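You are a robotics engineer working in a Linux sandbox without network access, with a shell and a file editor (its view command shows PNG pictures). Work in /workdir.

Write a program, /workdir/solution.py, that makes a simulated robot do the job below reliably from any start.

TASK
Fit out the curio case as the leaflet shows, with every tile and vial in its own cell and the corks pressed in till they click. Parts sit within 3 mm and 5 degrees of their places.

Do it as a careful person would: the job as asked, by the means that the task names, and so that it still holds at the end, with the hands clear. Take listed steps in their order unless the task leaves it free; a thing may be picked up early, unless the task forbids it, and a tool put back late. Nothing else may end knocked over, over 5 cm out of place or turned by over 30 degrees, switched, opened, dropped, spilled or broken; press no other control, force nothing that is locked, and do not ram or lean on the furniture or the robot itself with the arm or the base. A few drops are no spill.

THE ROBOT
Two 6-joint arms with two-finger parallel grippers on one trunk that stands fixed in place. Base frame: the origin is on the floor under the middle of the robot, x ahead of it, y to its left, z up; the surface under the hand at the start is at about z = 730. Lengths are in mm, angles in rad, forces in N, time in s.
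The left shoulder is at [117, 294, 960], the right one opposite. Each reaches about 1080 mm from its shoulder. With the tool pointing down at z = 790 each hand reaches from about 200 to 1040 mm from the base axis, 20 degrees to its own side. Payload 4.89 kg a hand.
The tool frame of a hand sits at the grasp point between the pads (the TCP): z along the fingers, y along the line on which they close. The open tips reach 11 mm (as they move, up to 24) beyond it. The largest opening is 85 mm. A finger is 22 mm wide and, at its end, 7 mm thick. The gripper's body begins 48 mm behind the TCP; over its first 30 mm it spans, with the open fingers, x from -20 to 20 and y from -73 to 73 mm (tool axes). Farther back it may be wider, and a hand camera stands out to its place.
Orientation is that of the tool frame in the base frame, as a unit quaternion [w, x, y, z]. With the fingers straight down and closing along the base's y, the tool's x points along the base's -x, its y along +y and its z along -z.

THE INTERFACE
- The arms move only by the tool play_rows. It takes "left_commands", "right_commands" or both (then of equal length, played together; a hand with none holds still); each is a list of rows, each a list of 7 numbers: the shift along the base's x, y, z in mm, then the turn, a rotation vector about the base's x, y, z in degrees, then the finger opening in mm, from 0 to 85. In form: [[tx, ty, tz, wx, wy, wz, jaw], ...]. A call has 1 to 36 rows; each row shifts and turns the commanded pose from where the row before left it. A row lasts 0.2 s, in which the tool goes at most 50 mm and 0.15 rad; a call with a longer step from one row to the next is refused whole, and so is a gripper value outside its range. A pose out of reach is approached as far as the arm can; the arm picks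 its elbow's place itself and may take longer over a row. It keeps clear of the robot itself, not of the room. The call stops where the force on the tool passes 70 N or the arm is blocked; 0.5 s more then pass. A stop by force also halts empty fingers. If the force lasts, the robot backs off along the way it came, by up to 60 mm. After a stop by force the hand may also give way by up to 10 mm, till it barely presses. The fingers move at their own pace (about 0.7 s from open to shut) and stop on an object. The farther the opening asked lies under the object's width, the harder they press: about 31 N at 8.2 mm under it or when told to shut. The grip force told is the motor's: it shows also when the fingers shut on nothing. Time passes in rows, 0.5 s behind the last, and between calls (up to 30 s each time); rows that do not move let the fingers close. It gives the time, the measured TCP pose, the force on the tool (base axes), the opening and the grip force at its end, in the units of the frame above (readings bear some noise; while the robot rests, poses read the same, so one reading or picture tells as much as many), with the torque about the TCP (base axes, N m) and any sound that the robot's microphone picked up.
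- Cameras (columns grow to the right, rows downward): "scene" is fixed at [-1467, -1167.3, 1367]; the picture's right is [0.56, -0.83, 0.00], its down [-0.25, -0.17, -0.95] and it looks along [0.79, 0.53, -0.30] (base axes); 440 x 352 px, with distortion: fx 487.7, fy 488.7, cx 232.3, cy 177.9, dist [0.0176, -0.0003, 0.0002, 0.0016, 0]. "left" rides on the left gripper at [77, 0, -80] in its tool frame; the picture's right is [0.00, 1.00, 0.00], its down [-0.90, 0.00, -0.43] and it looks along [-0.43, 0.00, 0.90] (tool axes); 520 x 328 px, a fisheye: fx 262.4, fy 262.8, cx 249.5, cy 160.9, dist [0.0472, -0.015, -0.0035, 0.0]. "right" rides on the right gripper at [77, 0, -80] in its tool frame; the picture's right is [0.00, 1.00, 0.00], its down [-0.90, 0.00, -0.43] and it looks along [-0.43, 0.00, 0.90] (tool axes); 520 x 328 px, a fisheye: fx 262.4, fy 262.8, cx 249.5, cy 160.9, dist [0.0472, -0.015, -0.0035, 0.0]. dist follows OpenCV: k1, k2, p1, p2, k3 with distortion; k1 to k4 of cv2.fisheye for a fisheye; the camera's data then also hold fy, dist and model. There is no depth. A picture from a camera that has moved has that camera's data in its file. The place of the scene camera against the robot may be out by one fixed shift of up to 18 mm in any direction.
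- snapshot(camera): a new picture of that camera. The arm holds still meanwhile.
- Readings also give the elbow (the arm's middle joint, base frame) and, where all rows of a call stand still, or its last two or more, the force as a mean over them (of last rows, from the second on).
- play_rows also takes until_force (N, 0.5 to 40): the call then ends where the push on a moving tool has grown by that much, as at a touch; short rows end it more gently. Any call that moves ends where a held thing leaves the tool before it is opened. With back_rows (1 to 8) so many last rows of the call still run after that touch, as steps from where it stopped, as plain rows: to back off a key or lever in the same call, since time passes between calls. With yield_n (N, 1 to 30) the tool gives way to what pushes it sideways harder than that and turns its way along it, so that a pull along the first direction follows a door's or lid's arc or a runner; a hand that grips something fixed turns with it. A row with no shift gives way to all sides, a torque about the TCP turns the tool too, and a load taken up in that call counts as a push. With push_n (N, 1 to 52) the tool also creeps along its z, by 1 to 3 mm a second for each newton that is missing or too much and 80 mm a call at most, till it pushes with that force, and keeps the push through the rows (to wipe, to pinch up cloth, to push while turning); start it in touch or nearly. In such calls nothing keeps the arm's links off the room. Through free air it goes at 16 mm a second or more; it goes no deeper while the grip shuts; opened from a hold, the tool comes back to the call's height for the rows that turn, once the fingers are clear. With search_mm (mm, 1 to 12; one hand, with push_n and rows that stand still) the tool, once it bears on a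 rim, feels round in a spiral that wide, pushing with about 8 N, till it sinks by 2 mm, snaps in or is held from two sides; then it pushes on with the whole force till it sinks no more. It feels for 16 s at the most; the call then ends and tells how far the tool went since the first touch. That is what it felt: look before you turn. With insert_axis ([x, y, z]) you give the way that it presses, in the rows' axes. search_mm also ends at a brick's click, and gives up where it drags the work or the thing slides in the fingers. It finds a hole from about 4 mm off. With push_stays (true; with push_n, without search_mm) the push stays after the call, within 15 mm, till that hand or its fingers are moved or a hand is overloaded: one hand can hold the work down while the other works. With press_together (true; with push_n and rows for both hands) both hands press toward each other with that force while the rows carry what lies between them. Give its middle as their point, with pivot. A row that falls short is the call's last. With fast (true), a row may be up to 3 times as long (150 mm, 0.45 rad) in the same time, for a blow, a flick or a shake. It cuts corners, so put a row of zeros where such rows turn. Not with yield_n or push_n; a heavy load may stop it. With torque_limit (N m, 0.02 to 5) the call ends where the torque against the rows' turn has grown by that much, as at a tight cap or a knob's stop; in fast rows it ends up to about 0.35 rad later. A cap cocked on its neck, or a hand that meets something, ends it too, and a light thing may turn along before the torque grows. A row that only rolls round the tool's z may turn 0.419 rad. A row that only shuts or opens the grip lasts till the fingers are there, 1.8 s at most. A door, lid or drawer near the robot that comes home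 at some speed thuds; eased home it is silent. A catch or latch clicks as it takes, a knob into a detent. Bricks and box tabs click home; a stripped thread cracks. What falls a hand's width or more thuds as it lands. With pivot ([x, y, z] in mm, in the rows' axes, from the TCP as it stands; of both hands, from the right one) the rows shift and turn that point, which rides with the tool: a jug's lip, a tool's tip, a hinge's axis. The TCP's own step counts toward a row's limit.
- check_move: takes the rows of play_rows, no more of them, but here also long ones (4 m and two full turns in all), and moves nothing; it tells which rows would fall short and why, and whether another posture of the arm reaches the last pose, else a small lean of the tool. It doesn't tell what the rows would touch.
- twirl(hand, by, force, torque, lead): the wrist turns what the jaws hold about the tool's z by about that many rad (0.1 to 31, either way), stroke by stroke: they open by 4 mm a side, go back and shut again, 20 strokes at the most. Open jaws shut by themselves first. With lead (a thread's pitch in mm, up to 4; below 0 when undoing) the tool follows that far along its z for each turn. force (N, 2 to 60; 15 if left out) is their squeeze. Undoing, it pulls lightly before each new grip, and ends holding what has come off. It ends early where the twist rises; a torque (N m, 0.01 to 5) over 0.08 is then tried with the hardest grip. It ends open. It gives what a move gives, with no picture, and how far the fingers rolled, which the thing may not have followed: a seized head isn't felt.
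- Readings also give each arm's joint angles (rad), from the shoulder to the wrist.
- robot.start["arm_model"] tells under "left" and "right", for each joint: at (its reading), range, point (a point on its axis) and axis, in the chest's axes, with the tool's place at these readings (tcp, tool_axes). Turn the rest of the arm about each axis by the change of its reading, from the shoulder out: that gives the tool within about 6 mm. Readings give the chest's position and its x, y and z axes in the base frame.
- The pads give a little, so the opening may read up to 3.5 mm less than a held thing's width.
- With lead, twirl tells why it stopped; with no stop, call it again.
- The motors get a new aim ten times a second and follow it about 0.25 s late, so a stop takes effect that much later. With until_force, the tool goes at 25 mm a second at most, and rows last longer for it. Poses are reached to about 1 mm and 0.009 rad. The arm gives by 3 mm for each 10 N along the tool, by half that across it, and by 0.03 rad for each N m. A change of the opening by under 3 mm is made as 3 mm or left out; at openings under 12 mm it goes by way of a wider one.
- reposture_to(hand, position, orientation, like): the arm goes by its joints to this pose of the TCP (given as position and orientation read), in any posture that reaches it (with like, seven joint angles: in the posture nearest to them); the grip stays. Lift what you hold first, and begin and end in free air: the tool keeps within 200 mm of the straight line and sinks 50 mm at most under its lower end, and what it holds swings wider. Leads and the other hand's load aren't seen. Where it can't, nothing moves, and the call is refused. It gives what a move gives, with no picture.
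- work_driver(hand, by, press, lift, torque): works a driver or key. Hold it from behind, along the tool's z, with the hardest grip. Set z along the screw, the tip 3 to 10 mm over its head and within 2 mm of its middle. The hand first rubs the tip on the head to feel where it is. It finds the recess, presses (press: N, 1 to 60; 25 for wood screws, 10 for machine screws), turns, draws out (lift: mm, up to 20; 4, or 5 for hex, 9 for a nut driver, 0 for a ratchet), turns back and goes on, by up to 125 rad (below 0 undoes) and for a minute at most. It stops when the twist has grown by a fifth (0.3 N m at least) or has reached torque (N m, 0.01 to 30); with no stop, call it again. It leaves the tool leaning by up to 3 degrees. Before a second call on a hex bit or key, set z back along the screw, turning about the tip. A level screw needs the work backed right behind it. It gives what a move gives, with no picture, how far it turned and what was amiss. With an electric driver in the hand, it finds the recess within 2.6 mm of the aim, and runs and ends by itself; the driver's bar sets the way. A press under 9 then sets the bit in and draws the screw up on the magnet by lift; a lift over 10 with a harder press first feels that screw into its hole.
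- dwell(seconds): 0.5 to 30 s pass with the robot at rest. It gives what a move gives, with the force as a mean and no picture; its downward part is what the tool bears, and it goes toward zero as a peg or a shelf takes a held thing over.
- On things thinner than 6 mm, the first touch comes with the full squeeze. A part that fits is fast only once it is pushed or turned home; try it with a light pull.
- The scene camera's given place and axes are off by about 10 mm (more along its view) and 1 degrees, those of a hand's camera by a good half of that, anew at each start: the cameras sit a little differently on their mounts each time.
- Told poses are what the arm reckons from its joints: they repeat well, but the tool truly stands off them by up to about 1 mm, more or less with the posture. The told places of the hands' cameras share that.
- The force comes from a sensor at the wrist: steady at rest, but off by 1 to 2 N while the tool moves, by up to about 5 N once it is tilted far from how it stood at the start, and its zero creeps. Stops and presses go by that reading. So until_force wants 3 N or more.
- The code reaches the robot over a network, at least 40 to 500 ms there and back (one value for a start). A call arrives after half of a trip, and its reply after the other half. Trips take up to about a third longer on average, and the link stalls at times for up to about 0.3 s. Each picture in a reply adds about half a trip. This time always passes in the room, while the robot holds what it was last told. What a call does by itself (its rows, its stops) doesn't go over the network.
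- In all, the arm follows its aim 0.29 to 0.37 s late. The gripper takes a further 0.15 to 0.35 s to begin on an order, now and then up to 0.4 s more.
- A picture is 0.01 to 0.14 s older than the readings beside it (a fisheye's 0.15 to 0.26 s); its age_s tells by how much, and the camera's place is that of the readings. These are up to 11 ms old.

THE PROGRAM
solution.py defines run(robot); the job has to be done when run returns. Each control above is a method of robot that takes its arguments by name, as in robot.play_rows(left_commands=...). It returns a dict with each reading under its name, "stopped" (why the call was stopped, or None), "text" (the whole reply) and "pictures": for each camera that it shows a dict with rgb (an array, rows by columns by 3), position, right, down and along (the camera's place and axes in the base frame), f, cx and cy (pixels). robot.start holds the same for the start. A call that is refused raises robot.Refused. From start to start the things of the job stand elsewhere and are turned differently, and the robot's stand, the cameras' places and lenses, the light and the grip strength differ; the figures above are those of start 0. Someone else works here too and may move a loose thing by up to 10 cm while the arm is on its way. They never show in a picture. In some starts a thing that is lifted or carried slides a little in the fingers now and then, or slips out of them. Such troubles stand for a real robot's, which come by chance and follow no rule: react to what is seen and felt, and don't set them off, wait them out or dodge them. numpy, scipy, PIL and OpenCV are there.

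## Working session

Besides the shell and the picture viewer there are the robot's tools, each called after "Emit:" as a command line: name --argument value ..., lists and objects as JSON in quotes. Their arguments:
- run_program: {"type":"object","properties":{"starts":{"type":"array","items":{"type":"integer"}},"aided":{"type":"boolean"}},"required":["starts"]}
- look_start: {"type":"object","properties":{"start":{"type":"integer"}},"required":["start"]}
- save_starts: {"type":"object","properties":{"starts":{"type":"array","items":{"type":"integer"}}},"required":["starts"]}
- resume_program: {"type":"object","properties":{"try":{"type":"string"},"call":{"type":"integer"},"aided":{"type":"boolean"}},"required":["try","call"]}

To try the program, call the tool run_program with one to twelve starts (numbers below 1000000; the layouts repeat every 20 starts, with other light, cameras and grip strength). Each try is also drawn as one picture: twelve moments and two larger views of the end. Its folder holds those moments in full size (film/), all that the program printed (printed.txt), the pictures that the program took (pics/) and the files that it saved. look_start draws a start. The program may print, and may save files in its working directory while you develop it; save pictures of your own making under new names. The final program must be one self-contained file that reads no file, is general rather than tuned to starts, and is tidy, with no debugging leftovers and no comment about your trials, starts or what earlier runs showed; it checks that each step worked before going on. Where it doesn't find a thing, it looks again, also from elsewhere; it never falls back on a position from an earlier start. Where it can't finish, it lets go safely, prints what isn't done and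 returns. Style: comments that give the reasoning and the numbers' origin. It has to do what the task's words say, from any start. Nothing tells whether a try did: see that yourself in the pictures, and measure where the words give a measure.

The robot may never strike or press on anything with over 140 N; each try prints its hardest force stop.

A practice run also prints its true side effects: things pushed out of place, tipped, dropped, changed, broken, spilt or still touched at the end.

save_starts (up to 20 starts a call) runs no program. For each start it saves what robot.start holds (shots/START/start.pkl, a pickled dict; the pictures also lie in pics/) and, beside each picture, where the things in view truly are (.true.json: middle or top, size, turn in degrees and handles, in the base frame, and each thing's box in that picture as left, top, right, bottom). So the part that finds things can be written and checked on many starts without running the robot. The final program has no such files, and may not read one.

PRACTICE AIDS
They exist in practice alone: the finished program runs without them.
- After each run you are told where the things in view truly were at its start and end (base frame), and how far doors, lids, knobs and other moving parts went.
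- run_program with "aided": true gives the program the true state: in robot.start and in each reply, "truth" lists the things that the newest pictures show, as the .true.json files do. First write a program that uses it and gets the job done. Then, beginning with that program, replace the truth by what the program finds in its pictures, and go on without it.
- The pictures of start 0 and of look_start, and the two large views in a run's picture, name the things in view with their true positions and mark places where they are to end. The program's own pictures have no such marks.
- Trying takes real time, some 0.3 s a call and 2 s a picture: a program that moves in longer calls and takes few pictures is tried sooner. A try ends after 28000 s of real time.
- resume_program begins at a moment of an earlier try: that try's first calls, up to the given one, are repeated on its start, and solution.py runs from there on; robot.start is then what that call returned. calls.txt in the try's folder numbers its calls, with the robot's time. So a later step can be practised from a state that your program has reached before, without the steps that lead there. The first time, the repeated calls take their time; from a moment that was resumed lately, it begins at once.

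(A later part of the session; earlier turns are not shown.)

View /workdir/pics/v.png

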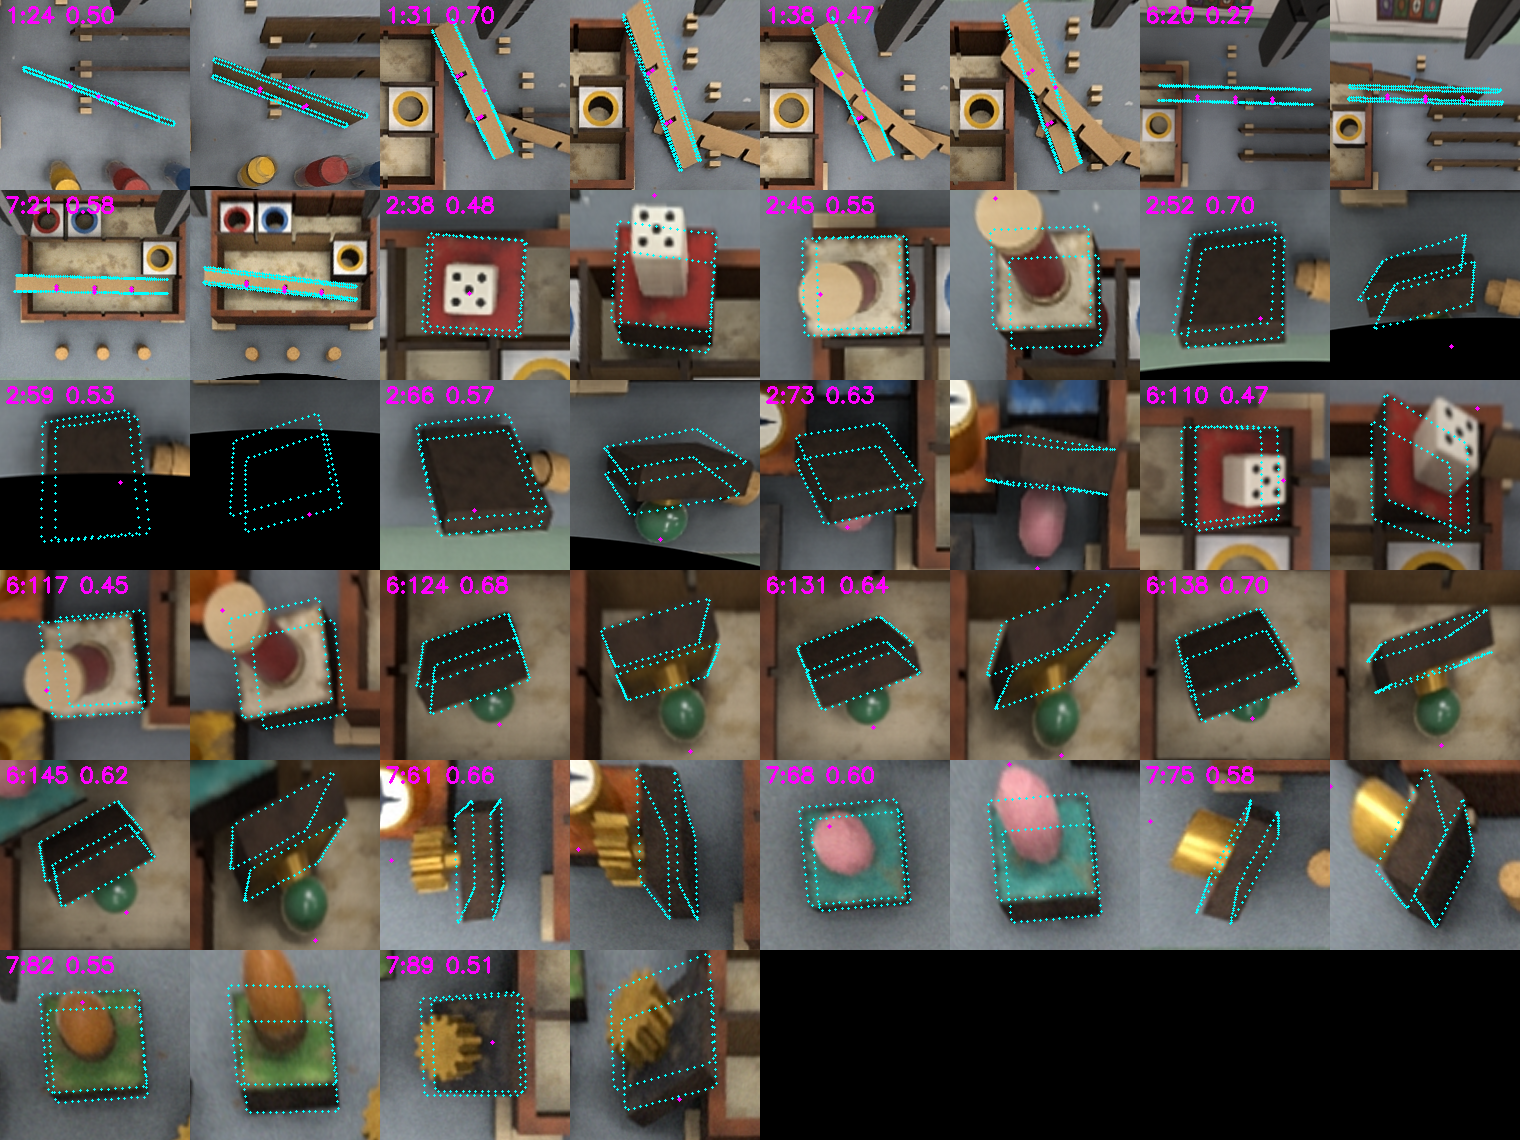

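```bash
cd /workdir; wc -l src/*.py dev/*.py; cat dev/mk.sh; cat src/a_head.py src/b_view.py
```

```text
   116 src/a_head.py
   290 src/b_view.py
   173 src/c_hand.py
   188 src/d_case.py
   216 src/e_parts.py
    73 src/f_leaflet.py
    87 src/g_bench.py
   152 src/h_lost.py
    93 src/i_seat.py
   351 src/j_job.py
    39 dev/base.py
    31 dev/cal0.py
    37 dev/cam.py
    64 dev/devhead.py
    59 dev/dims.py
     9 dev/ed.py
    19 dev/fl.py
    24 dev/lib.py
    18 dev/orth.py
    20 dev/show.py
    21 dev/t1.py
    13 dev/t10.py
     8 dev/t11.py
    41 dev/t12.py
    16 dev/t2.py
    26 dev/t3.py
    14 dev/t4.py
     6 dev/t5.py
    32 dev/t6.py
    11 dev/t7.py
    29 dev/t8.py
    10 dev/t9.py
     1 dev/x0.py
    25 dev/x1.py
    44 dev/x2.py
    65 dev/x3.py
     4 dev/x4.py
    46 dev/x5.py
  2471 total
#!/bin/bash
# build solution.py from the sources (+ an optional experiment that overrides run)
cat /workdir/src/[a-z]_*.py > /workdir/solution.py
if [ -n "$1" ]; then cat /workdir/dev/devhead.py "$@" >> /workdir/solution.py; fi
python3 -m py_compile /workdir/solution.py
"""Fit out the curio case as its leaflet shows."""
from contextlib import suppress
from itertools import permutations, product

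import cv2
import numpy as np
from scipy.ndimage import gaussian_filter1d
from scipy.optimize import least_squares, linear_sum_assignment
from scipy.sparse import coo_matrix
from scipy.sparse.csgraph import dijkstra
from scipy.spatial.transform import Rotation

# ----------------------------------------------------------------------------------------------
# The kit, in mm, as measured on calibrated close pictures. The case's frame lies in the middle of
# its rim, x along its length, z up.
# ----------------------------------------------------------------------------------------------
PITCH = 50.0                       # from cell to cell: 46 of room and 4 of divider
CASE_OUT = (106.0, 81.0)           # half sizes of the rim, outside ...
CASE_IN = (98.0, 73.0)             # ... and inside
WALL = CASE_OUT[0] - CASE_IN[0]
FLOOR_Z, MAT_Z = -20.0, -24.0      # the case's floor and the mat it stands on
SOCKET_Z = -6.0                    # top of the white blocks that take the vials
SOCKET_HALF, RING_R, HOLE_R = 21.8, 17.7, 12.4
CELLS = [(x, y) for y in (PITCH, 0.0, -PITCH) for x in PITCH * np.array([1.5, 0.5, -0.5, -1.5])]
LONG_HALF, SHORT_HALF = 101.0, 76.0
DIVIDER_T, DIVIDER_H = 4.0, 20.0
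SLOT_GRIP = 3.0                    # how far a divider's end reaches into its slot
CHOCKS = (7.0, 8.0, 9.0)           # half sizes and height of the pairs that hold a waiting divider
TILE_HALF, TILE_H = 22.0, 14.0
VIAL_R, VIAL_H = 12.0, 52.0
PIGMENT_R, PIGMENT_H, LABEL_FOOT = 10.8, 36.0, 17.0
CORK_R, CORK_H, CORK_HEAD = 8.7, 18.0, 10.0
WOOD_TINT, CORK_TINT = np.array([0.28, 0.0, -0.28]), np.array([0.33, 0.02, -0.35])
DARK_TINT = np.array([0.14, -0.02, -0.12])      # the cut edges of dividers and tiles
MAT_T = 10.6                       # how far the table lies below the mat
PLAN_SCALE = 0.445                 # of the leaflet's picture from above
TABLE_Z = 730.0                    # the task's rough figure; only where the first search starts
HOVER = 22.0                       # a held part is lowered by feel from this far above its place
UP = np.array([0.0, 0.0, 1.0])


class Trouble(Exception):
    """A step has not worked out."""


# ----------------------------------------------------------------------------------------------
# Poses are 4 x 4 matrices; angles are in degrees.
# ----------------------------------------------------------------------------------------------
def pose(position=(0, 0, 0), rotation=None):
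    out = np.eye(4)
    out[:3, 3] = position
    if rotation is not None:
        out[:3, :3] = rotation
    return out


def turn(*rotvec):
    return Rotation.from_rotvec(rotvec, degrees=True).as_matrix()


def rotvec_of(rotation):
    return Rotation.from_matrix(rotation).as_rotvec(degrees=True)


def flat_pose(x, y, z, yaw):
    return pose((x, y, z), turn(0, 0, yaw))


def nudge(six):
    """The pose of three shifts and a rotation vector."""
    return pose(six[:3], turn(*six[3:]))


def moved(frame, shift):
    """The frame shifted along the base's axes."""
    return pose(frame[:3, 3] + shift, frame[:3, :3])


def carry(frame, points):
    return np.asarray(points, float) @ frame[:3, :3].T + frame[:3, 3]


def local(frame, points):
    return (np.asarray(points, float) - frame[:3, 3]) @ frame[:3, :3]


def bearing(vector):
    return np.degrees(np.arctan2(vector[1], vector[0]))


def wrap(angle, period=360.0):
    return (angle + period / 2) % period - period / 2


def heading(yaw):
    return turn(0, 0, yaw)[:, 0]


def tilt_of(axis):
    return np.degrees(np.arccos(np.clip(axis[2], -1, 1)))


def tool_axes(yaw, lean=0.0):
    """Fingers down, the camera looking toward yaw; lean swings the fingers that way too."""
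    return turn(0, 0, yaw) @ turn(0, -lean, 0) @ np.diag([-1.0, 1.0, -1.0])


def tip_length(gap):
    """How far the fingertips reach beyond the TCP: they swing on 57 mm links, 24 shut, 11 open."""
    return np.sqrt(57.15 ** 2 - (gap / 2 - 5) ** 2) - 32.6


def box_corners(xs, ys, zs):
    return np.array([(x, y, z) for x in xs for y in ys for z in zs], float)


# ----------------------------------------------------------------------------------------------
# Pictures
# ----------------------------------------------------------------------------------------------
class View:
    """A hand camera's fisheye picture with the pose that it was taken from."""

    def __init__(self, picture, tool, gap, mount_error):
        self.rgb = np.asarray(picture["rgb"], np.float32)
        self.focal = np.array([picture["f"], picture.get("fy", picture["f"])])
        self.centre = np.array([picture["cx"], picture["cy"]])
        self.dist = np.asarray(picture.get("dist", np.zeros(4)))[:4]
        u, _, vt = np.linalg.svd(np.stack([picture[k] for k in ("right", "down", "along")], 1))
        self.told = pose(picture["position"], u @ vt)
        self.tool, self.gap = tool, gap
        self.correct(mount_error)

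    def correct(self, mount_error):
        self.camera = self.told @ mount_error
        self.eye = self.camera[:3, 3]
        self.clear = self.clear_pixels()

    def stretch(self, angle):
        return 1 + sum(k * angle ** (2 * i + 2) for i, k in enumerate(self.dist))

    def project(self, points, camera=None):
        camera = self.camera if camera is None else camera
        seen = local(camera, points)
        off_axis = np.maximum(np.hypot(seen[..., 0], seen[..., 1]), 1e-9)
        # Beyond 1.3 rad, outside the picture, the lens polynomial would fold back.
        angle = np.arctan2(off_axis, seen[..., 2])
        scale = angle * self.stretch(np.minimum(angle, 1.3)) / off_axis
        return seen[..., :2] * scale[..., None] * self.focal + self.centre

    def rays(self, pixels):
        """Unit rays in the camera's own axes."""
        flat = (np.asarray(pixels, float) - self.centre) / self.focal
        radius = np.maximum(np.linalg.norm(flat, axis=-1), 1e-9)
        angle = radius
        for _ in range(6):
            angle = radius / self.stretch(angle)
        return np.concatenate([flat * (np.sin(angle) / radius)[..., None],
                               np.cos(angle)[..., None]], -1)

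    def clear_pixels(self):
        """Where the picture shows the room: not the gripper, not the lens's black corners."""
        height, width = self.rgb.shape[:2]
        mask = np.zeros((height, width), np.uint8)
        cv2.circle(mask, tuple(int(c) for c in self.centre), int(1.08 * self.focal[0]), 1, -1)
        inner, tip = self.gap / 2, tip_length(self.gap)
        finger = np.vstack([box_corners((-12, 12), (inner - 0.5, inner + 8), (tip + 1,)),
                            box_corners((-12, 12), (inner - 0.5, inner + 15), (tip - 10, tip - 42))])
        links = np.vstack([box_corners((-15, 15), (inner - 0.5, inner + 22), (tip - 40,)),
                           box_corners((-20, 20), (inner, inner + 33), (tip - 50,)),
                           box_corners((-20, 20), (min(inner, 10), 64), (-60,))])
        body = box_corners((-38, 38), (-45, 45), (-62, -70))
        for part in (finger, finger * (1, -1, 1), links, links * (1, -1, 1), body):
            # The middles of all edges go in too, since the lens bends straight lines.
            outline = self.project(carry(self.tool, (part[:, None] + part[None]).reshape(-1, 3) / 2))
            cv2.fillConvexPoly(mask, cv2.convexHull(np.round(outline).astype(np.int32)), 0)
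        mask[:2], mask[-2:], mask[:, :2], mask[:, -2:] = 0, 0, 0, 0
        return mask

    def sample(self, pixels):
        """Colours at a two-dimensional array of pixels, and which of them are clear."""
        pixels = np.ascontiguousarray(pixels, np.float32)
        return (np.maximum(cv2.remap(self.rgb, pixels, None, cv2.INTER_CUBIC), 0),
                cv2.remap(self.clear, pixels, None, cv2.INTER_NEAREST) > 0)

    def colours(self, points):
        """The colours of those points that can be seen."""
        colours, clear = self.sample(self.project(points)[None])
        return colours[clear]


class TopView:
    """A picture redrawn true to scale on a frame's x-y plane: columns along x, rows along y."""

    def __init__(self, view, frame, half_x, half_y, step=1.0):
        self.frame, self.step = frame, step
        self.x, self.y = np.meshgrid(np.arange(-half_x, half_x + step / 2, step),
                                     np.arange(-half_y, half_y + step / 2, step))
        self.points = carry(frame, np.stack([self.x, self.y, 0 * self.x], -1))
        self.rgb, self.clear = view.sample(view.project(self.points))

    def mean(self, image, shape, size):
        """At each place, the image's mean over shape(x, y), which reaches size mm from there."""
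        ticks = np.arange(-np.ceil(size / self.step), np.ceil(size / self.step) + 1) * self.step
        kernel = shape(*np.meshgrid(ticks, ticks)).astype(np.float32)
        return cv2.filter2D(image.astype(np.float32), -1, kernel / kernel.sum())

    def ring_mean(self, image, inner, outer):
        return self.mean(image, lambda x, y: (np.hypot(x, y) >= inner) & (np.hypot(x, y) <= outer),
                         outer)

    def against_ground(self):
        """Each place's brightness over that of the ground round it, and how unlike the ground it
        is, from 0 to 1. The ground is the median over 130 mm, wider than any part with its shadow."""
        filled = np.where(self.clear[..., None], self.rgb, np.median(self.rgb[self.clear], axis=0))
        ground = cv2.medianBlur(np.clip(filled, 0, 255).astype(np.uint8), int(65 / self.step) * 2 + 1)
        ratio = (brightness(self.rgb) + 4) / (brightness(ground) + 4)
        unlike = np.maximum(distance(tint(self.rgb), tint(ground + 0.0)) / 0.25, np.abs(np.log(ratio)) / 0.6)
        return ratio, np.minimum(unlike, 1.0)

    def peaks(self, score, least, apart, most):
        """Row and column of the score's highest peaks."""
        score, found = score.copy(), []
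        while len(found) < most and score.max() > least:
            at = np.unravel_index(score.argmax(), score.shape)
            found.append(at)
            score[np.hypot(self.x - self.x[at], self.y - self.y[at]) < apart] = -np.inf
        return found


def brightness(rgb):
    return rgb.mean(-1)


def tint(rgb):
    """A colour without its brightness, so that shade and exposure drop out."""
    return (rgb + 4) / (brightness(rgb)[..., None] + 4) - 1


def shade_free(rgb):
    """A colour as four numbers, in which shade counts for little."""
    return np.concatenate([tint(rgb), 0.4 * np.log(brightness(rgb) + 4)[..., None]], -1)


def distance(a, b):
    return np.linalg.norm(a - b, axis=-1)


# ----------------------------------------------------------------------------------------------
# Outlines, and fitting them to the edges in pictures. An outline is an array (n, 2, 3): points on
# a thing's edges, each with the edge's direction, running anticlockwise round the face it bounds.
# ----------------------------------------------------------------------------------------------
def line(start, end, spacing=2.5):
    start, end = np.array(start, float), np.array(end, float)
    length = distance(start, end)
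    count = max(2, int(length / spacing))
    points = start + (np.arange(count)[:, None] + 0.5) / count * (end - start)
    return np.stack([points, np.tile((end - start) / length, (count, 1))], 1)


def rectangle(half_x, half_y, centre=(0, 0, 0), spacing=2.5, corner=2.0):
    """Its four sides, short of the corners, which blur rounds off."""
    x, y, a, b = half_x, half_y, half_x - corner, half_y - corner
    sides = [((x, -b), (x, b)), ((a, y), (-a, y)), ((-x, b), (-x, -b)), ((-a, -y), (a, -y))]
    return np.vstack([line(np.r_[p, 0] + centre, np.r_[q, 0] + centre, spacing) for p, q in sides])


def circle(radius, centre=(0, 0, 0), count=40):
    angle = np.arange(count) * 2 * np.pi / count
    cos, sin = np.cos(angle), np.sin(angle)
    return np.stack([radius * np.stack([cos, sin, 0 * cos], 1) + centre,
                     np.stack([-sin, cos, 0 * cos], 1)], 1)


def box_outline(eye, half_x, half_y, height):
    """A box seen from the eye, above it: its top's far edges, its top's near edges, and the edges
    that end the side faces in view."""
    corners = np.array([(half_x, -half_y), (half_x, half_y), (-half_x, half_y), (-half_x, -half_y)])
    shows = [eye[0] > half_x, eye[1] > half_y, eye[0] < -half_x, eye[1] < -half_y]
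    far, near, sides = ([np.zeros((0, 2, 3))] for _ in range(3))
    for i in range(4):
        start, end = np.r_[corners[i], 0], np.r_[corners[(i + 1) % 4], 0]
        length = distance(start, end)
        inset = (end - start) / length
        foot = line(start + inset, end - inset, min(2.0, length / 12))
        (near if shows[i] else far).append(foot + [height * UP, 0 * UP])
        if shows[i]:
            sides.append(foot)
        if shows[i] != shows[i - 1]:
            ends = (start + (height - 1) * UP, start + UP)
            sides.append(line(*(ends if shows[i] else ends[::-1])))
    return np.vstack(far), np.vstack(near), np.vstack(sides)


def cylinder_outline(eye, radius, low, high, top_radius=None):
    """An upright cylinder's silhouette as seen from above, from the eye."""
    toward = bearing(eye)
    spread = np.degrees(np.arccos(radius / max(np.hypot(*eye[:2]), radius)))
    top, foot = circle(top_radius or radius, (0, 0, high)), circle(radius, (0, 0, low))
    near = np.abs(wrap(bearing(foot[:, 0].T) - toward)) < spread
    lines = [top[~near], foot[near]]
    if spread > 45:
        down, up = radius * heading(toward - spread), radius * heading(toward + spread)
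        lines += [line(down + high * UP, down + low * UP), line(up + low * UP, up + high * UP)]
    return np.vstack(lines)


def place(frame, outline):
    return np.stack([carry(frame, outline[:, 0]), outline[:, 1] @ frame[:3, :3].T], 1)


class Edges:
    """The edges that a picture shows within reach (mm) of an outline.

    Colours are read across the outline, from inside to outside, and the steepest step is the edge.
    If inside(colours) tells how much a colour is like the thing's own, only its fall counts.
    """

    def __init__(self, view, outline, reach, inside=None, least=3.0):
        points, along = outline[:, 0], outline[:, 1]
        sight = points - view.eye
        self.depth = np.linalg.norm(sight, axis=1)
        across = np.cross(sight, along)
        across /= np.linalg.norm(across, axis=1, keepdims=True)
        # Steps of a quarter pixel; two more pixels on each side feed the smoothing.
        step = np.median(self.depth) / view.focal[0] / 4
        count = int(reach / step) + 8
        offsets = np.arange(-count, count + 1) * step
        colours, clear = view.sample(view.project(points[:, None] + offsets[:, None] * across[:, None]))
        if inside is None:
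            slope = np.linalg.norm(gaussian_filter1d(colours, 2.0, axis=1, order=1), axis=2)
        else:
            slope = -gaussian_filter1d(inside(colours), 2.0, axis=1, order=1)
        # Only true peaks count, and of two alike the nearer one.
        peak = (slope >= np.roll(slope, 1, 1)) & (slope > np.roll(slope, -1, 1))
        merit = slope * peak * (np.abs(offsets) <= reach) * (1 - 0.4 * (offsets / reach) ** 2)
        rows, best = np.arange(len(points)), np.clip(merit.argmax(1), 1, 2 * count - 1)
        before, top, after = (slope[rows, best + k] for k in (-1, 0, 1))
        shift = 0.5 * (before - after) / np.minimum(before - 2 * top + after, -1e-6)
        self.view, self.outline, self.seen = view, outline, clear.all(1)
        self.across, self.slope, self.step = across, slope * clear, step
        self.found = self.seen & (merit[rows, best] * 4 > least)
        edge = points + (offsets[best] + np.clip(shift, -1, 1) * step)[:, None] * across
        rays = local(view.camera, edge)
        self.rays = rays / np.linalg.norm(rays, axis=1, keepdims=True)

    def votes(self, shifts):
        """How much edge lies under the outline for each of many ways to shift its points."""
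        index = np.round((shifts * self.across).sum(-1) / self.step).astype(int) + self.slope.shape[1] // 2
        strength = np.sqrt(np.maximum(self.slope, 0))
        return strength[np.arange(len(strength)), np.clip(index, 0, strength.shape[1] - 1)].sum(-1)

    def misses(self, outline, camera=None):
        """By how many mm the rays to the found edges pass the outline as it now lies."""
        camera = self.view.camera if camera is None else camera
        outline = outline[self.found]
        across = np.cross(outline[:, 0] - camera[:3, 3], outline[:, 1])
        across /= np.linalg.norm(across, axis=1, keepdims=True)
        return ((self.rays[self.found] @ camera[:3, :3].T) * across).sum(1) * self.depth[self.found]


def slide_outline(view, frame, outlines, reach, swing):
    """Try all shifts within reach, and turns within swing, in the frame's plane; keep the best.
    This does not get caught on the wrong one of two parallel edges, as a fit may."""
    ticks = np.linspace(-1, 1, 17)
    tries = box_corners(reach * ticks, reach * ticks, np.unique(swing * ticks[::2]))
    votes = np.zeros(len(tries))
    for outline, inside in outlines(view, frame):
        if len(outline):
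            round_z = np.radians(np.cross(UP, outline[:, 0]))
            shifts = tries[:, None] * (1, 1, 0) + tries[:, None, 2:] * round_z
            edges = Edges(view, place(frame, outline), 1.5 * reach, inside)
            votes += edges.votes(shifts @ frame[:3, :3].T)
    x, y, yaw = tries[votes.argmax()]
    return frame @ flat_pose(x, y, 0, yaw)


def fit_outline(views, frame, outlines, freedom, reaches, shift=None):
    """Move a frame till its outlines lie on the pictures' edges.

    outlines(view, frame) lists (outline in the frame, inside or None). freedom holds the spread
    expected of each of the six shifts and turns, 0 for none; shift(frame, six) applies them.
    Gives the frame and the share of the visible outline that lies on an edge.
    """
    shift = shift or (lambda base, six: base @ nudge(six))
    freedom = np.array(freedom, float)
    free, start, six, share = freedom > 0, frame, np.zeros(6), 0.0
    for reach in reaches:
        sets = [(outline, Edges(view, place(frame, outline), reach, inside))
                for view in views for outline, inside in outlines(view, frame) if len(outline)]
        seen = sum(edges.seen.sum() for _, edges in sets)
        if sum(edges.found.sum() for _, edges in sets) < 12:
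            return frame, 0.0

        def misses(values):
            six[free] = values
            now = shift(start, six)
            return np.concatenate([edges.misses(place(now, outline)) for outline, edges in sets]
                                  + [0.3 * values / freedom[free]])

        fit = least_squares(misses, six[free], loss="cauchy", f_scale=max(0.25, reach / 8))
        pixel = 4 * sets[0][1].step
        share = (np.abs(misses(fit.x)[:-free.sum()]) < max(0.6, 0.8 * pixel)).sum() / max(seen, 25)
        frame = shift(start, six)
    return frame, share
```

```bash
cd /workdir; cat src/c_hand.py
```

```text
# ----------------------------------------------------------------------------------------------
# The arm
# ----------------------------------------------------------------------------------------------
class Hand:
    """One arm with its gripper, force sensor and camera."""

    def __init__(self, robot, side):
        self.robot, self.side, self.heard = robot, side, ""
        self.read(robot.start)
        self.aim = self.tool.copy()           # the commanded pose, as well as it is known
        self.jaw = min(85.0, self.gap)
        self.mount_error = np.eye(4)
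        self.first_view = self.view_of(robot.start)
        self.mount = np.linalg.inv(self.tool) @ self.first_view.told
        model = robot.start["arm_model"][side]
        chest = pose(robot.start["chest position"], np.array(robot.start["chest axes"]).T)
        self.joint_points = carry(chest, model["point"])
        self.joint_axes = np.array(model["axis"]) @ chest[:3, :3].T
        self.joint_zero, self.joint_range = np.array(model["at"]), np.array(model["range"])
        self.model_tool = chest @ pose(model["tcp"], np.array(model["tool_axes"]).T)

    def read(self, reply):
        w, x, y, z = reply[self.side + "_orientation"]
        self.tool = pose(reply[self.side + "_position"], Rotation.from_quat([x, y, z, w]).as_matrix())
        self.at = self.tool[:3, 3]
        self.gap = reply[self.side + "_finger_gap"]
        self.joints = np.array(reply[self.side + "_joint angles"])
        self.force = np.array(reply.get(self.side + "_mean force", reply[self.side + "_ft_force"]))
        self.moment = np.array(reply[self.side + "_moment"])
        self.heard += reply.get("heard") or ""
        self.reply = reply

    def view_of(self, reply):
        return View(reply["pictures"][self.side], self.tool, self.gap, self.mount_error)

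    def look(self):
        return self.view_of(self.robot.snapshot(camera=self.side))

    # -- reach ---------------------------------------------------------------------------------
    def forward(self, joints):
        """The tool's pose at these joint angles, and how each joint would move it."""
        link, axes, points = np.eye(4), [], []
        for point, axis, angle in zip(self.joint_points, self.joint_axes, joints - self.joint_zero):
            axes.append(link[:3, :3] @ axis)
            points.append(carry(link, point))
            rotation = cv2.Rodrigues(axis * angle)[0]
            link = link @ pose(point - rotation @ point, rotation)
        tool = link @ self.model_tool
        return tool, np.hstack([np.cross(axes, tool[:3, 3] - np.array(points)),
                                200 * np.array(axes)]).T

    def posture(self, target):
        """The joint angles for a pose, or None if it can't be reached with room to spare."""
        # Start as the arm stood at first, swung round to the target and with the wrist unwound.
        joints = self.joint_zero.copy()
        swing = np.radians(wrap(bearing(target[:3, 3] - self.joint_points[0])
                                - bearing(self.model_tool[:3, 3] - self.joint_points[0])))
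        joints[0] += swing * self.joint_axes[0, 2]
        yaw = np.radians(bearing(target[:3, 1]) - bearing(self.model_tool[:3, 1]))
        joints[6] = wrap(joints[6] + (yaw - swing) * self.joint_axes[6, 2], 2 * np.pi)
        for _ in range(25):
            tool, slopes = self.forward(joints)
            error = np.r_[target[:3, 3] - tool[:3, 3],
                          200 * cv2.Rodrigues(target[:3, :3] @ tool[:3, :3].T)[0].ravel()]
            if np.abs(error).max() < 0.5:
                low, high = self.joint_range.T
                room = np.minimum(joints - low, high - joints)[high > low]
                # An elbow nearly straight leaves no reach for corrections.
                return joints if room.min() > 0.12 and joints[3] > 0.35 else None
            step = slopes.T @ np.linalg.solve(slopes @ slopes.T + 100 * np.eye(6), error)
            joints += step * min(1.0, 0.4 / np.abs(step).max())
        return None

    def reaches(self, *targets):
        return all(self.posture(target) is not None for target in targets)

    # -- moves ---------------------------------------------------------------------------------
    def play(self, steps, **options):
        """Play steps (shift and turn) with the jaw as it is set; gives why they stopped, or None."""
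        for first in range(0, len(steps), 36):
            part = np.array(steps[first:first + 36], float)
            rows = [[*map(float, step), float(self.jaw)] for step in part]
            self.read(self.robot.play_rows(**{self.side + "_commands": rows}, **options))
            if self.reply["stopped"] or "push_n" in options:
                self.aim = self.tool.copy()
                return self.reply["stopped"]
            for step in part:
                self.aim = pose(self.aim[:3, 3] + step[:3], turn(*step[3:]) @ self.aim[:3, :3])
        return None

    def steps_to(self, target, start=None, speed=30.0):
        """Straight steps of at most speed mm and 7 degrees (a row allows 50 and 8.6)."""
        start = self.aim if start is None else start
        whole = np.r_[target[:3, 3] - start[:3, 3], rotvec_of(target[:3, :3] @ start[:3, :3].T)]
        count = int(np.ceil(max(np.linalg.norm(whole[:3]) / speed, np.linalg.norm(whole[3:]) / 7, 1)))
        return [whole / count] * count

    def go(self, *targets, speed=30.0):
        """Through free air along these poses, then at rest long enough for a sharp picture."""
        for way in (targets, targets[-1:]):
            stopped = self.trace(list(way), speed)
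            if stopped:
                raise Trouble(f"the arm {stopped}")
            error = self.error(way[-1])
            if np.abs(error[:3]).max() < 3 and np.abs(error[3:]).max() < 2:
                # Readings scatter round the commanded pose, so they slowly put its bookkeeping right.
                self.aim = pose(self.aim[:3, 3] - 0.3 * error[:3], turn(*(-0.3 * error[3:])) @ self.aim[:3, :3])
                return
            # After a push the commanded pose lay deeper than was known; in free air that shows.
            self.aim = self.tool.copy()
        raise Trouble("the arm fell short of its goal")

    def trace(self, poses, speed=30.0, **options):
        """Along these poses, with at least a row to each; gives why it stopped, or None."""
        steps = [step for start, end in zip([self.aim] + poses, poses) for step in self.steps_to(end, start, speed)]
        return self.play(steps + [np.zeros(6)] * 2, **options)

    def touch(self, target, force):
        """Slowly toward a pose, till the push has grown by that force; gives whether it has."""
        return bool(self.play(self.steps_to(target, speed=3.0), until_force=force))

    def rise(self, height):
        if self.aim[2, 3] < height - 2:
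            self.go(moved(self.aim, (height - self.aim[2, 3]) * UP))

    def error(self, target):
        return np.r_[target[:3, 3] - self.at, rotvec_of(target[:3, :3] @ self.tool[:3, :3].T)]

    def swing_to(self, target, via=(), speed=30.0):
        """Go to a pose by way of these points, turning as the joints would on their direct way,
        which keeps the wrist within its range."""
        goal = self.posture(target)
        if goal is None:
            raise Trouble("a pose is out of reach")
        points = np.vstack([self.aim[:3, 3], *via, target[:3, 3]])
        along = np.r_[0, np.cumsum(distance(points[1:], points[:-1]) + 1e-6)]
        count = int(max(along[-1] / speed, np.degrees(np.abs(goal - self.joints).max()) / 5)) + 1
        way = [pose([np.interp(share * along[-1], along, column) for column in points.T],
                    self.forward(self.joints + share * (goal - self.joints))[0][:3, :3])
               for share in np.arange(1, count) / count]
        if len(via) and not self.reaches(*way[::3]):
            return self.swing_to(target, (), speed)
        self.go(*way, target)

    def travel(self, target, clear_z):
        """Up to the height clear_z if below it, over to the target, and down to it."""
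        self.rise(clear_z)
        self.swing_to(moved(target, max(0.0, clear_z - target[2, 3]) * UP))
        if target[2, 3] < clear_z:
            self.go(target)

    def set_jaw(self, opening):
        # The fingers start up to 0.75 s late and need 0.7 s for their whole way.
        self.jaw = float(np.clip(opening, 0, 85))
        self.play([np.zeros(6)] * 7)

    def looking_at(self, point, range_, yaw, lean):
        """The tool's pose that has the point in the middle of the picture, range_ mm away."""
        axes = tool_axes(yaw, lean)
        return pose(point - axes @ (self.mount[:3, 3] + range_ * self.mount[:3, 2]), axes)

    def hull(self, gap):
        """Points on fingers, links, body, camera and wrist, in the tool's frame."""
        def block(*spans):
            return box_corners(*(np.linspace(*span, 5) for span in spans))

        tip = tip_length(gap)
        side = np.vstack([block((-11, 11), (gap / 2, gap / 2 + 7), (tip, tip - 40)),
                          block((-20, 20), (0, gap / 2 + 33), (tip - 50, -78))])
        return np.vstack([side, side * (1, -1, 1), block((-40, 40), (-45, 45), (-62, -150)),
                          block((57, 100), (-25, 25), (-65, -110)), block((-55, 55), (-55, 55), (-150, -280))])
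```

```bash
cd /workdir; cat src/e_parts.py
```

```text
# ----------------------------------------------------------------------------------------------
# The parts. A part's frame lies in the middle of its foot, z up.
# ----------------------------------------------------------------------------------------------
TILE_FACE = rectangle(18, 18)[:, 0]              # where a tile shows its own colour ...
KNOB_FACE = circle(5, count=16)[:, 0]            # ... and where that of its knob


OWN, PALE, DARK, OUTSIDE, NOTCH = range(5)       # what a point of a part's shape should show


class Grip:
    """A way to hold a part: the tool's pose in the part's frame, the least and most that the jaws
    then read, and what it gives away against the best way."""

    def __init__(self, tool, widths, cost):
        self.tool, self.widths, self.cost = tool, widths, cost
        self.opening = widths[1] + 12


class Part:
    """A loose thing: how to know it, how to hold it, and its seat in the case's frame."""

    swing = 0                          # how far a first estimate of it may be turned; 0 if round
    period = 30                        # a turn after which it is the same again
    short_by = 0.0                     # how far above its seat it is let go
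    notches = tips = np.zeros((0, 3))  # points in its notches; points of it that hardly show
    leans = (0, 20, 30, 45, 60, 90, 120, 135, -30, -45, -60, -90, -120, -135)

    def __init__(self, name, seat):
        self.name, self.seat = name, seat
        self.frame = None                     # where it was last seen
        self.home = None                      # where it stood at first
        self.paint = None                     # its colour there, the mat's brightness being 100
        self.fallen = False                   # whether it may now lie anyhow

    def grips(self):
        return self.grips_at(self.grip_z, self.overhang, self.widths, self.leans)

    def grips_at(self, height, overhang, widths, leans, cost=0):
        """Grips with the tool's axis leaning against the part's and meeting it at a height, which
        the fingertips pass by overhang. Leaning by more than 0, the camera is uppermost."""
        tip = tip_length(np.mean(widths))
        return [Grip(pose(height * UP, tool_axes(yaw, -lean)) @ pose((share * overhang - tip) * UP),
                     widths, cost + 100 * (1 - share) + 30 * (lean < 0))
                for lean in leans for yaw in range(0, 360, self.period) for share in (1, 0.5)]

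    def corners(self):
        return np.vstack([box_corners((-x, x), (-y, y), (0, z)) for x, y, z in self.blocks])

    def top_colour(self, view, frame):
        colours = view.colours(carry(frame, self.top))
        return np.median(colours, axis=0) if len(colours) >= 8 else None

    def fit(self, view, frame):
        """The part's frame, if it stands upright near that one, and the share of its outline seen."""
        frame = slide_outline(view, frame, self.outlines, 8, self.swing)
        return fit_outline([view], frame, self.outlines, (6, 6, 0, 0, 0, self.swing), (2.5, 1.5))

    def sightings(self, view, bench):
        """The frames of all such parts that stand on the mat in a picture, the clearest first."""
        half = view.eye[2] - bench.ground          # out to 45 degrees from straight down
        top = TopView(view, flat_pose(*view.eye[:2], bench.ground + self.middle, 0), half, half, half / 220)
        outside = (np.abs(local(bench.case, top.points)[..., :2]) > np.add(CASE_OUT, 12)).any(-1)
        found = [self.fit(view, flat_pose(*point[:2], bench.ground, yaw))
                 for point, yaw in self.spot(top, top.clear & outside & bench.before_leaflet(top.points, 30))
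                 if bench.vacant(point, self)]
        return [frame for frame, share in sorted(found, key=lambda f: -f[1]) if share > self.least_share]


class Divider(Part):
    swing, period, middle, least_share = 2, 180, DIVIDER_H / 2, 0.6
    widths, grip_z, overhang, depth = (1.5, 6.0), 15.0, 6.0, DIVIDER_H
    leans, short_by, centre = (0,), 6.5, DIVIDER_H / 2

    def __init__(self, name, seat, half):
        super().__init__(name, seat)
        self.half = half
        self.paint = 125 * (1 + WOOD_TINT)
        self.blocks = self.cores = [(half, DIVIDER_T / 2, DIVIDER_H)]
        self.prisms = [(rectangle(half, DIVIDER_T / 2, spacing=14, corner=0), 0, DIVIDER_H, (DARK, OWN, DARK))]
        # Long dividers are notched from above, short ones from below.
        self.notches = box_corners((-PITCH, 0, PITCH), (0,), (13, 17)) if half == LONG_HALF \
            else box_corners((-PITCH / 2, PITCH / 2), (0,), (3, 7))

    def outlines(self, view, frame):
        # Brown wood has less blue in it than anything it is seen against.
        far, _, sides = box_outline(local(frame, view.eye), self.half, DIVIDER_T / 2, DIVIDER_H)
        return [(np.vstack([far, sides]), lambda rgb: -rgb[..., 2])]

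    def spot(self, top, free):
        """Dark brown streaks of the right length; from aside the ends look up to 16 mm longer."""
        wood = (distance(tint(top.rgb), WOOD_TINT) < 0.3) & (top.against_ground()[0] < 0.85) & free
        count, labels = cv2.connectedComponents(np.uint8(top.ring_mean(wood, 0, 4) > 0.15))
        # A long one that runs out of sight must not pass for a short one.
        cut_off = top.ring_mean(top.clear, 0, 5) < 0.99
        for label in set(range(1, count)) - set(labels[cut_off]):
            points = top.points[wood & (labels == label)]
            if len(points) > 100:
                axis = np.linalg.eigh(np.cov(points.T))[1][:, -1]
                along = (points - points.mean(0)) @ axis
                if -8 < np.ptp(along) - 2 * self.half < 16:
                    yield points.mean(0) + axis * (along.max() + along.min()) / 2, bearing(axis)


class Tile(Part):
    swing, period, middle, least_share = 10, 90, TILE_H / 2, 0.45
    widths, grip_z, overhang, depth = (12.0, 33.0), TILE_H + 17, 9.0, -FLOOR_Z
    blocks = [(TILE_HALF, TILE_HALF, TILE_H), (14, 14, TILE_H + 32)]
    cores = [blocks[0], (6, 6, TILE_H + 16)]
    prisms = [(rectangle(TILE_HALF, TILE_HALF, spacing=8), 0, TILE_H, (DARK, DARK, OWN))]
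    centre, tips = 10.0, circle(9, (0, 0, TILE_H + 19), 8)[:, 0]
    looks = None

    def grips(self):
        """By the knob; or, since the knob of a toppled tile is out of reach, by two sides."""
        return super().grips() + self.grips_at(TILE_H / 2, 8.0, (40.0, 46.0), self.leans, 150)

    def outlines(self, view, frame):
        # The sides are black, darker than both the top and the ground.
        eye, face = local(frame, view.eye), self.top_colour(view, frame)
        if face is None:
            return []
        return [(outline[~self.behind_knob(eye, outline[:, 0])], inside) for outline, inside in
                zip(box_outline(eye, TILE_HALF, TILE_HALF, TILE_H),
                    (lambda rgb: -100 * distance(shade_free(rgb), shade_free(face)),
                     brightness, lambda rgb: -brightness(rgb)))]

    def top_colour(self, view, frame):
        face = TILE_FACE + TILE_H * UP
        colours = view.colours(carry(frame, face[~self.behind_knob(local(frame, view.eye), face)]))
        return np.median(colours, axis=0) if len(colours) >= 8 else None

    @staticmethod
    def behind_knob(eye, points):
        """Which points the knob may hide; the knobs are up to 30 mm wide and 32 high."""
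        hidden = np.zeros(len(points), bool)
        for z in TILE_H + np.arange(4, 33, 4):
            crossing = points + (eye - points) * ((z - points[:, 2]) / (eye[2] - points[:, 2]))[:, None]
            hidden |= np.hypot(crossing[:, 0], crossing[:, 1]) < 15
        return hidden

    def looks_in(self, view, frame):
        """The colours of face and knob, the ground beside the tile counting as 100; or None."""
        face = self.top_colour(view, frame)
        knob, ground = (view.colours(carry(frame, points))
                        for points in (KNOB_FACE + (TILE_H + 18) * UP, circle(40)[:, 0]))
        if face is None or min(len(knob), len(ground)) < 8:
            return None
        return np.array([face, np.median(knob, axis=0)]) * 100 / np.median(brightness(ground))

    def spot(self, top, free):
        """Patches of a tile's size that are unlike the ground, with ground round them."""
        _, unlike = top.against_ground()
        score = top.ring_mean(unlike, 12, TILE_HALF) - top.ring_mean(unlike, 36, 42)
        score *= (top.ring_mean(top.clear, 0, 32) > 0.98) & free
        # A square's edges repeat every 90 degrees, so four times their bearing adds up.
        slope = cv2.Sobel(unlike, -1, 1, 0) + 1j * cv2.Sobel(unlike, -1, 0, 1)
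        fourfold = np.abs(slope) * np.exp(4j * np.angle(slope))
        for at in top.peaks(score, 0.35, 40, 14):
            near = np.abs(np.hypot(top.x - top.x[at], top.y - top.y[at]) - 26) < 8
            yield top.points[at], np.angle(fourfold[near].sum(), deg=True) / 4


class Vial(Part):
    middle, least_share = (LABEL_FOOT + PIGMENT_H) / 2, 0.4
    widths, grip_z, overhang, depth = (20.0, 26.0), 33.0, 9.0, SOCKET_Z - FLOOR_Z
    blocks = [(VIAL_R, VIAL_R, VIAL_H)]
    cores = [(8, 8, VIAL_H)]
    prisms = [(circle(PIGMENT_R, count=16), 1.5, LABEL_FOOT, (PALE, PALE, None)),
              (circle(VIAL_R, count=16), LABEL_FOOT, PIGMENT_H, (None, OWN, PALE))]
    centre, tips = 22.0, np.vstack([circle(VIAL_R, count=8), circle(8, (0, 0, VIAL_H), 8)])[:, 0]

    def __init__(self, name, seat, colour):
        super().__init__(name, seat)
        self.colour, self.paint = colour, 100 * (1 + colour)

    def outlines(self, view, frame):
        # The glass hardly shows; the pigment's top and the label of the same colour do.
        hue = self.colour / np.linalg.norm(self.colour)
        return [(cylinder_outline(local(frame, view.eye), VIAL_R, LABEL_FOOT, PIGMENT_H, PIGMENT_R),
                 lambda rgb: rgb @ hue)]

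    def spot(self, top, free):
        return round_patches(top, alike(tint(top.rgb), self.colour) & free, VIAL_R)


class Cork(Part):
    middle, least_share = CORK_H - CORK_HEAD / 2, 0.7
    widths, grip_z, overhang, depth = (13.5, 19.5), middle, 3.5, CORK_H - CORK_HEAD
    top = circle(5, (0, 0, CORK_H), 16)[:, 0]
    blocks = [(CORK_R, CORK_R, CORK_H)]
    cores = [(6, 6, CORK_H)]
    prisms = [(circle(CORK_R, count=16), depth, CORK_H, (OWN, OWN, OWN)), (circle(6.2, count=12), 0, depth, (OWN, OWN, None))]
    centre, tips = 10.5, circle(5.5, count=8)[:, 0]

    def outlines(self, view, frame):
        return [(cylinder_outline(local(frame, view.eye), CORK_R, CORK_H - CORK_HEAD, CORK_H),
                 lambda rgb: rgb[..., 0] - rgb[..., 2])]

    def spot(self, top, free):
        return round_patches(top, alike(tint(top.rgb), CORK_TINT) & free, CORK_R)


def alike(tints, colour):
    """Which tints have a colour's hue and, though blur or glass may pale them, enough of it."""
    strength = tints @ colour / (colour @ colour)
    astray = distance(tints, strength[..., None] * colour) / np.linalg.norm(colour)
    return (strength > 0.4) & (astray < 0.3 * strength)


def round_patches(top, mask, radius):
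    score = top.ring_mean(mask, 0, radius - 1) - 2 * top.ring_mean(mask, radius + 5, radius + 10)
    score *= top.ring_mean(top.clear, 0, radius + 3) > 0.97
    return [(top.points[at], 0.0) for at in top.peaks(score, 0.55, 2 * radius, 8)]
```

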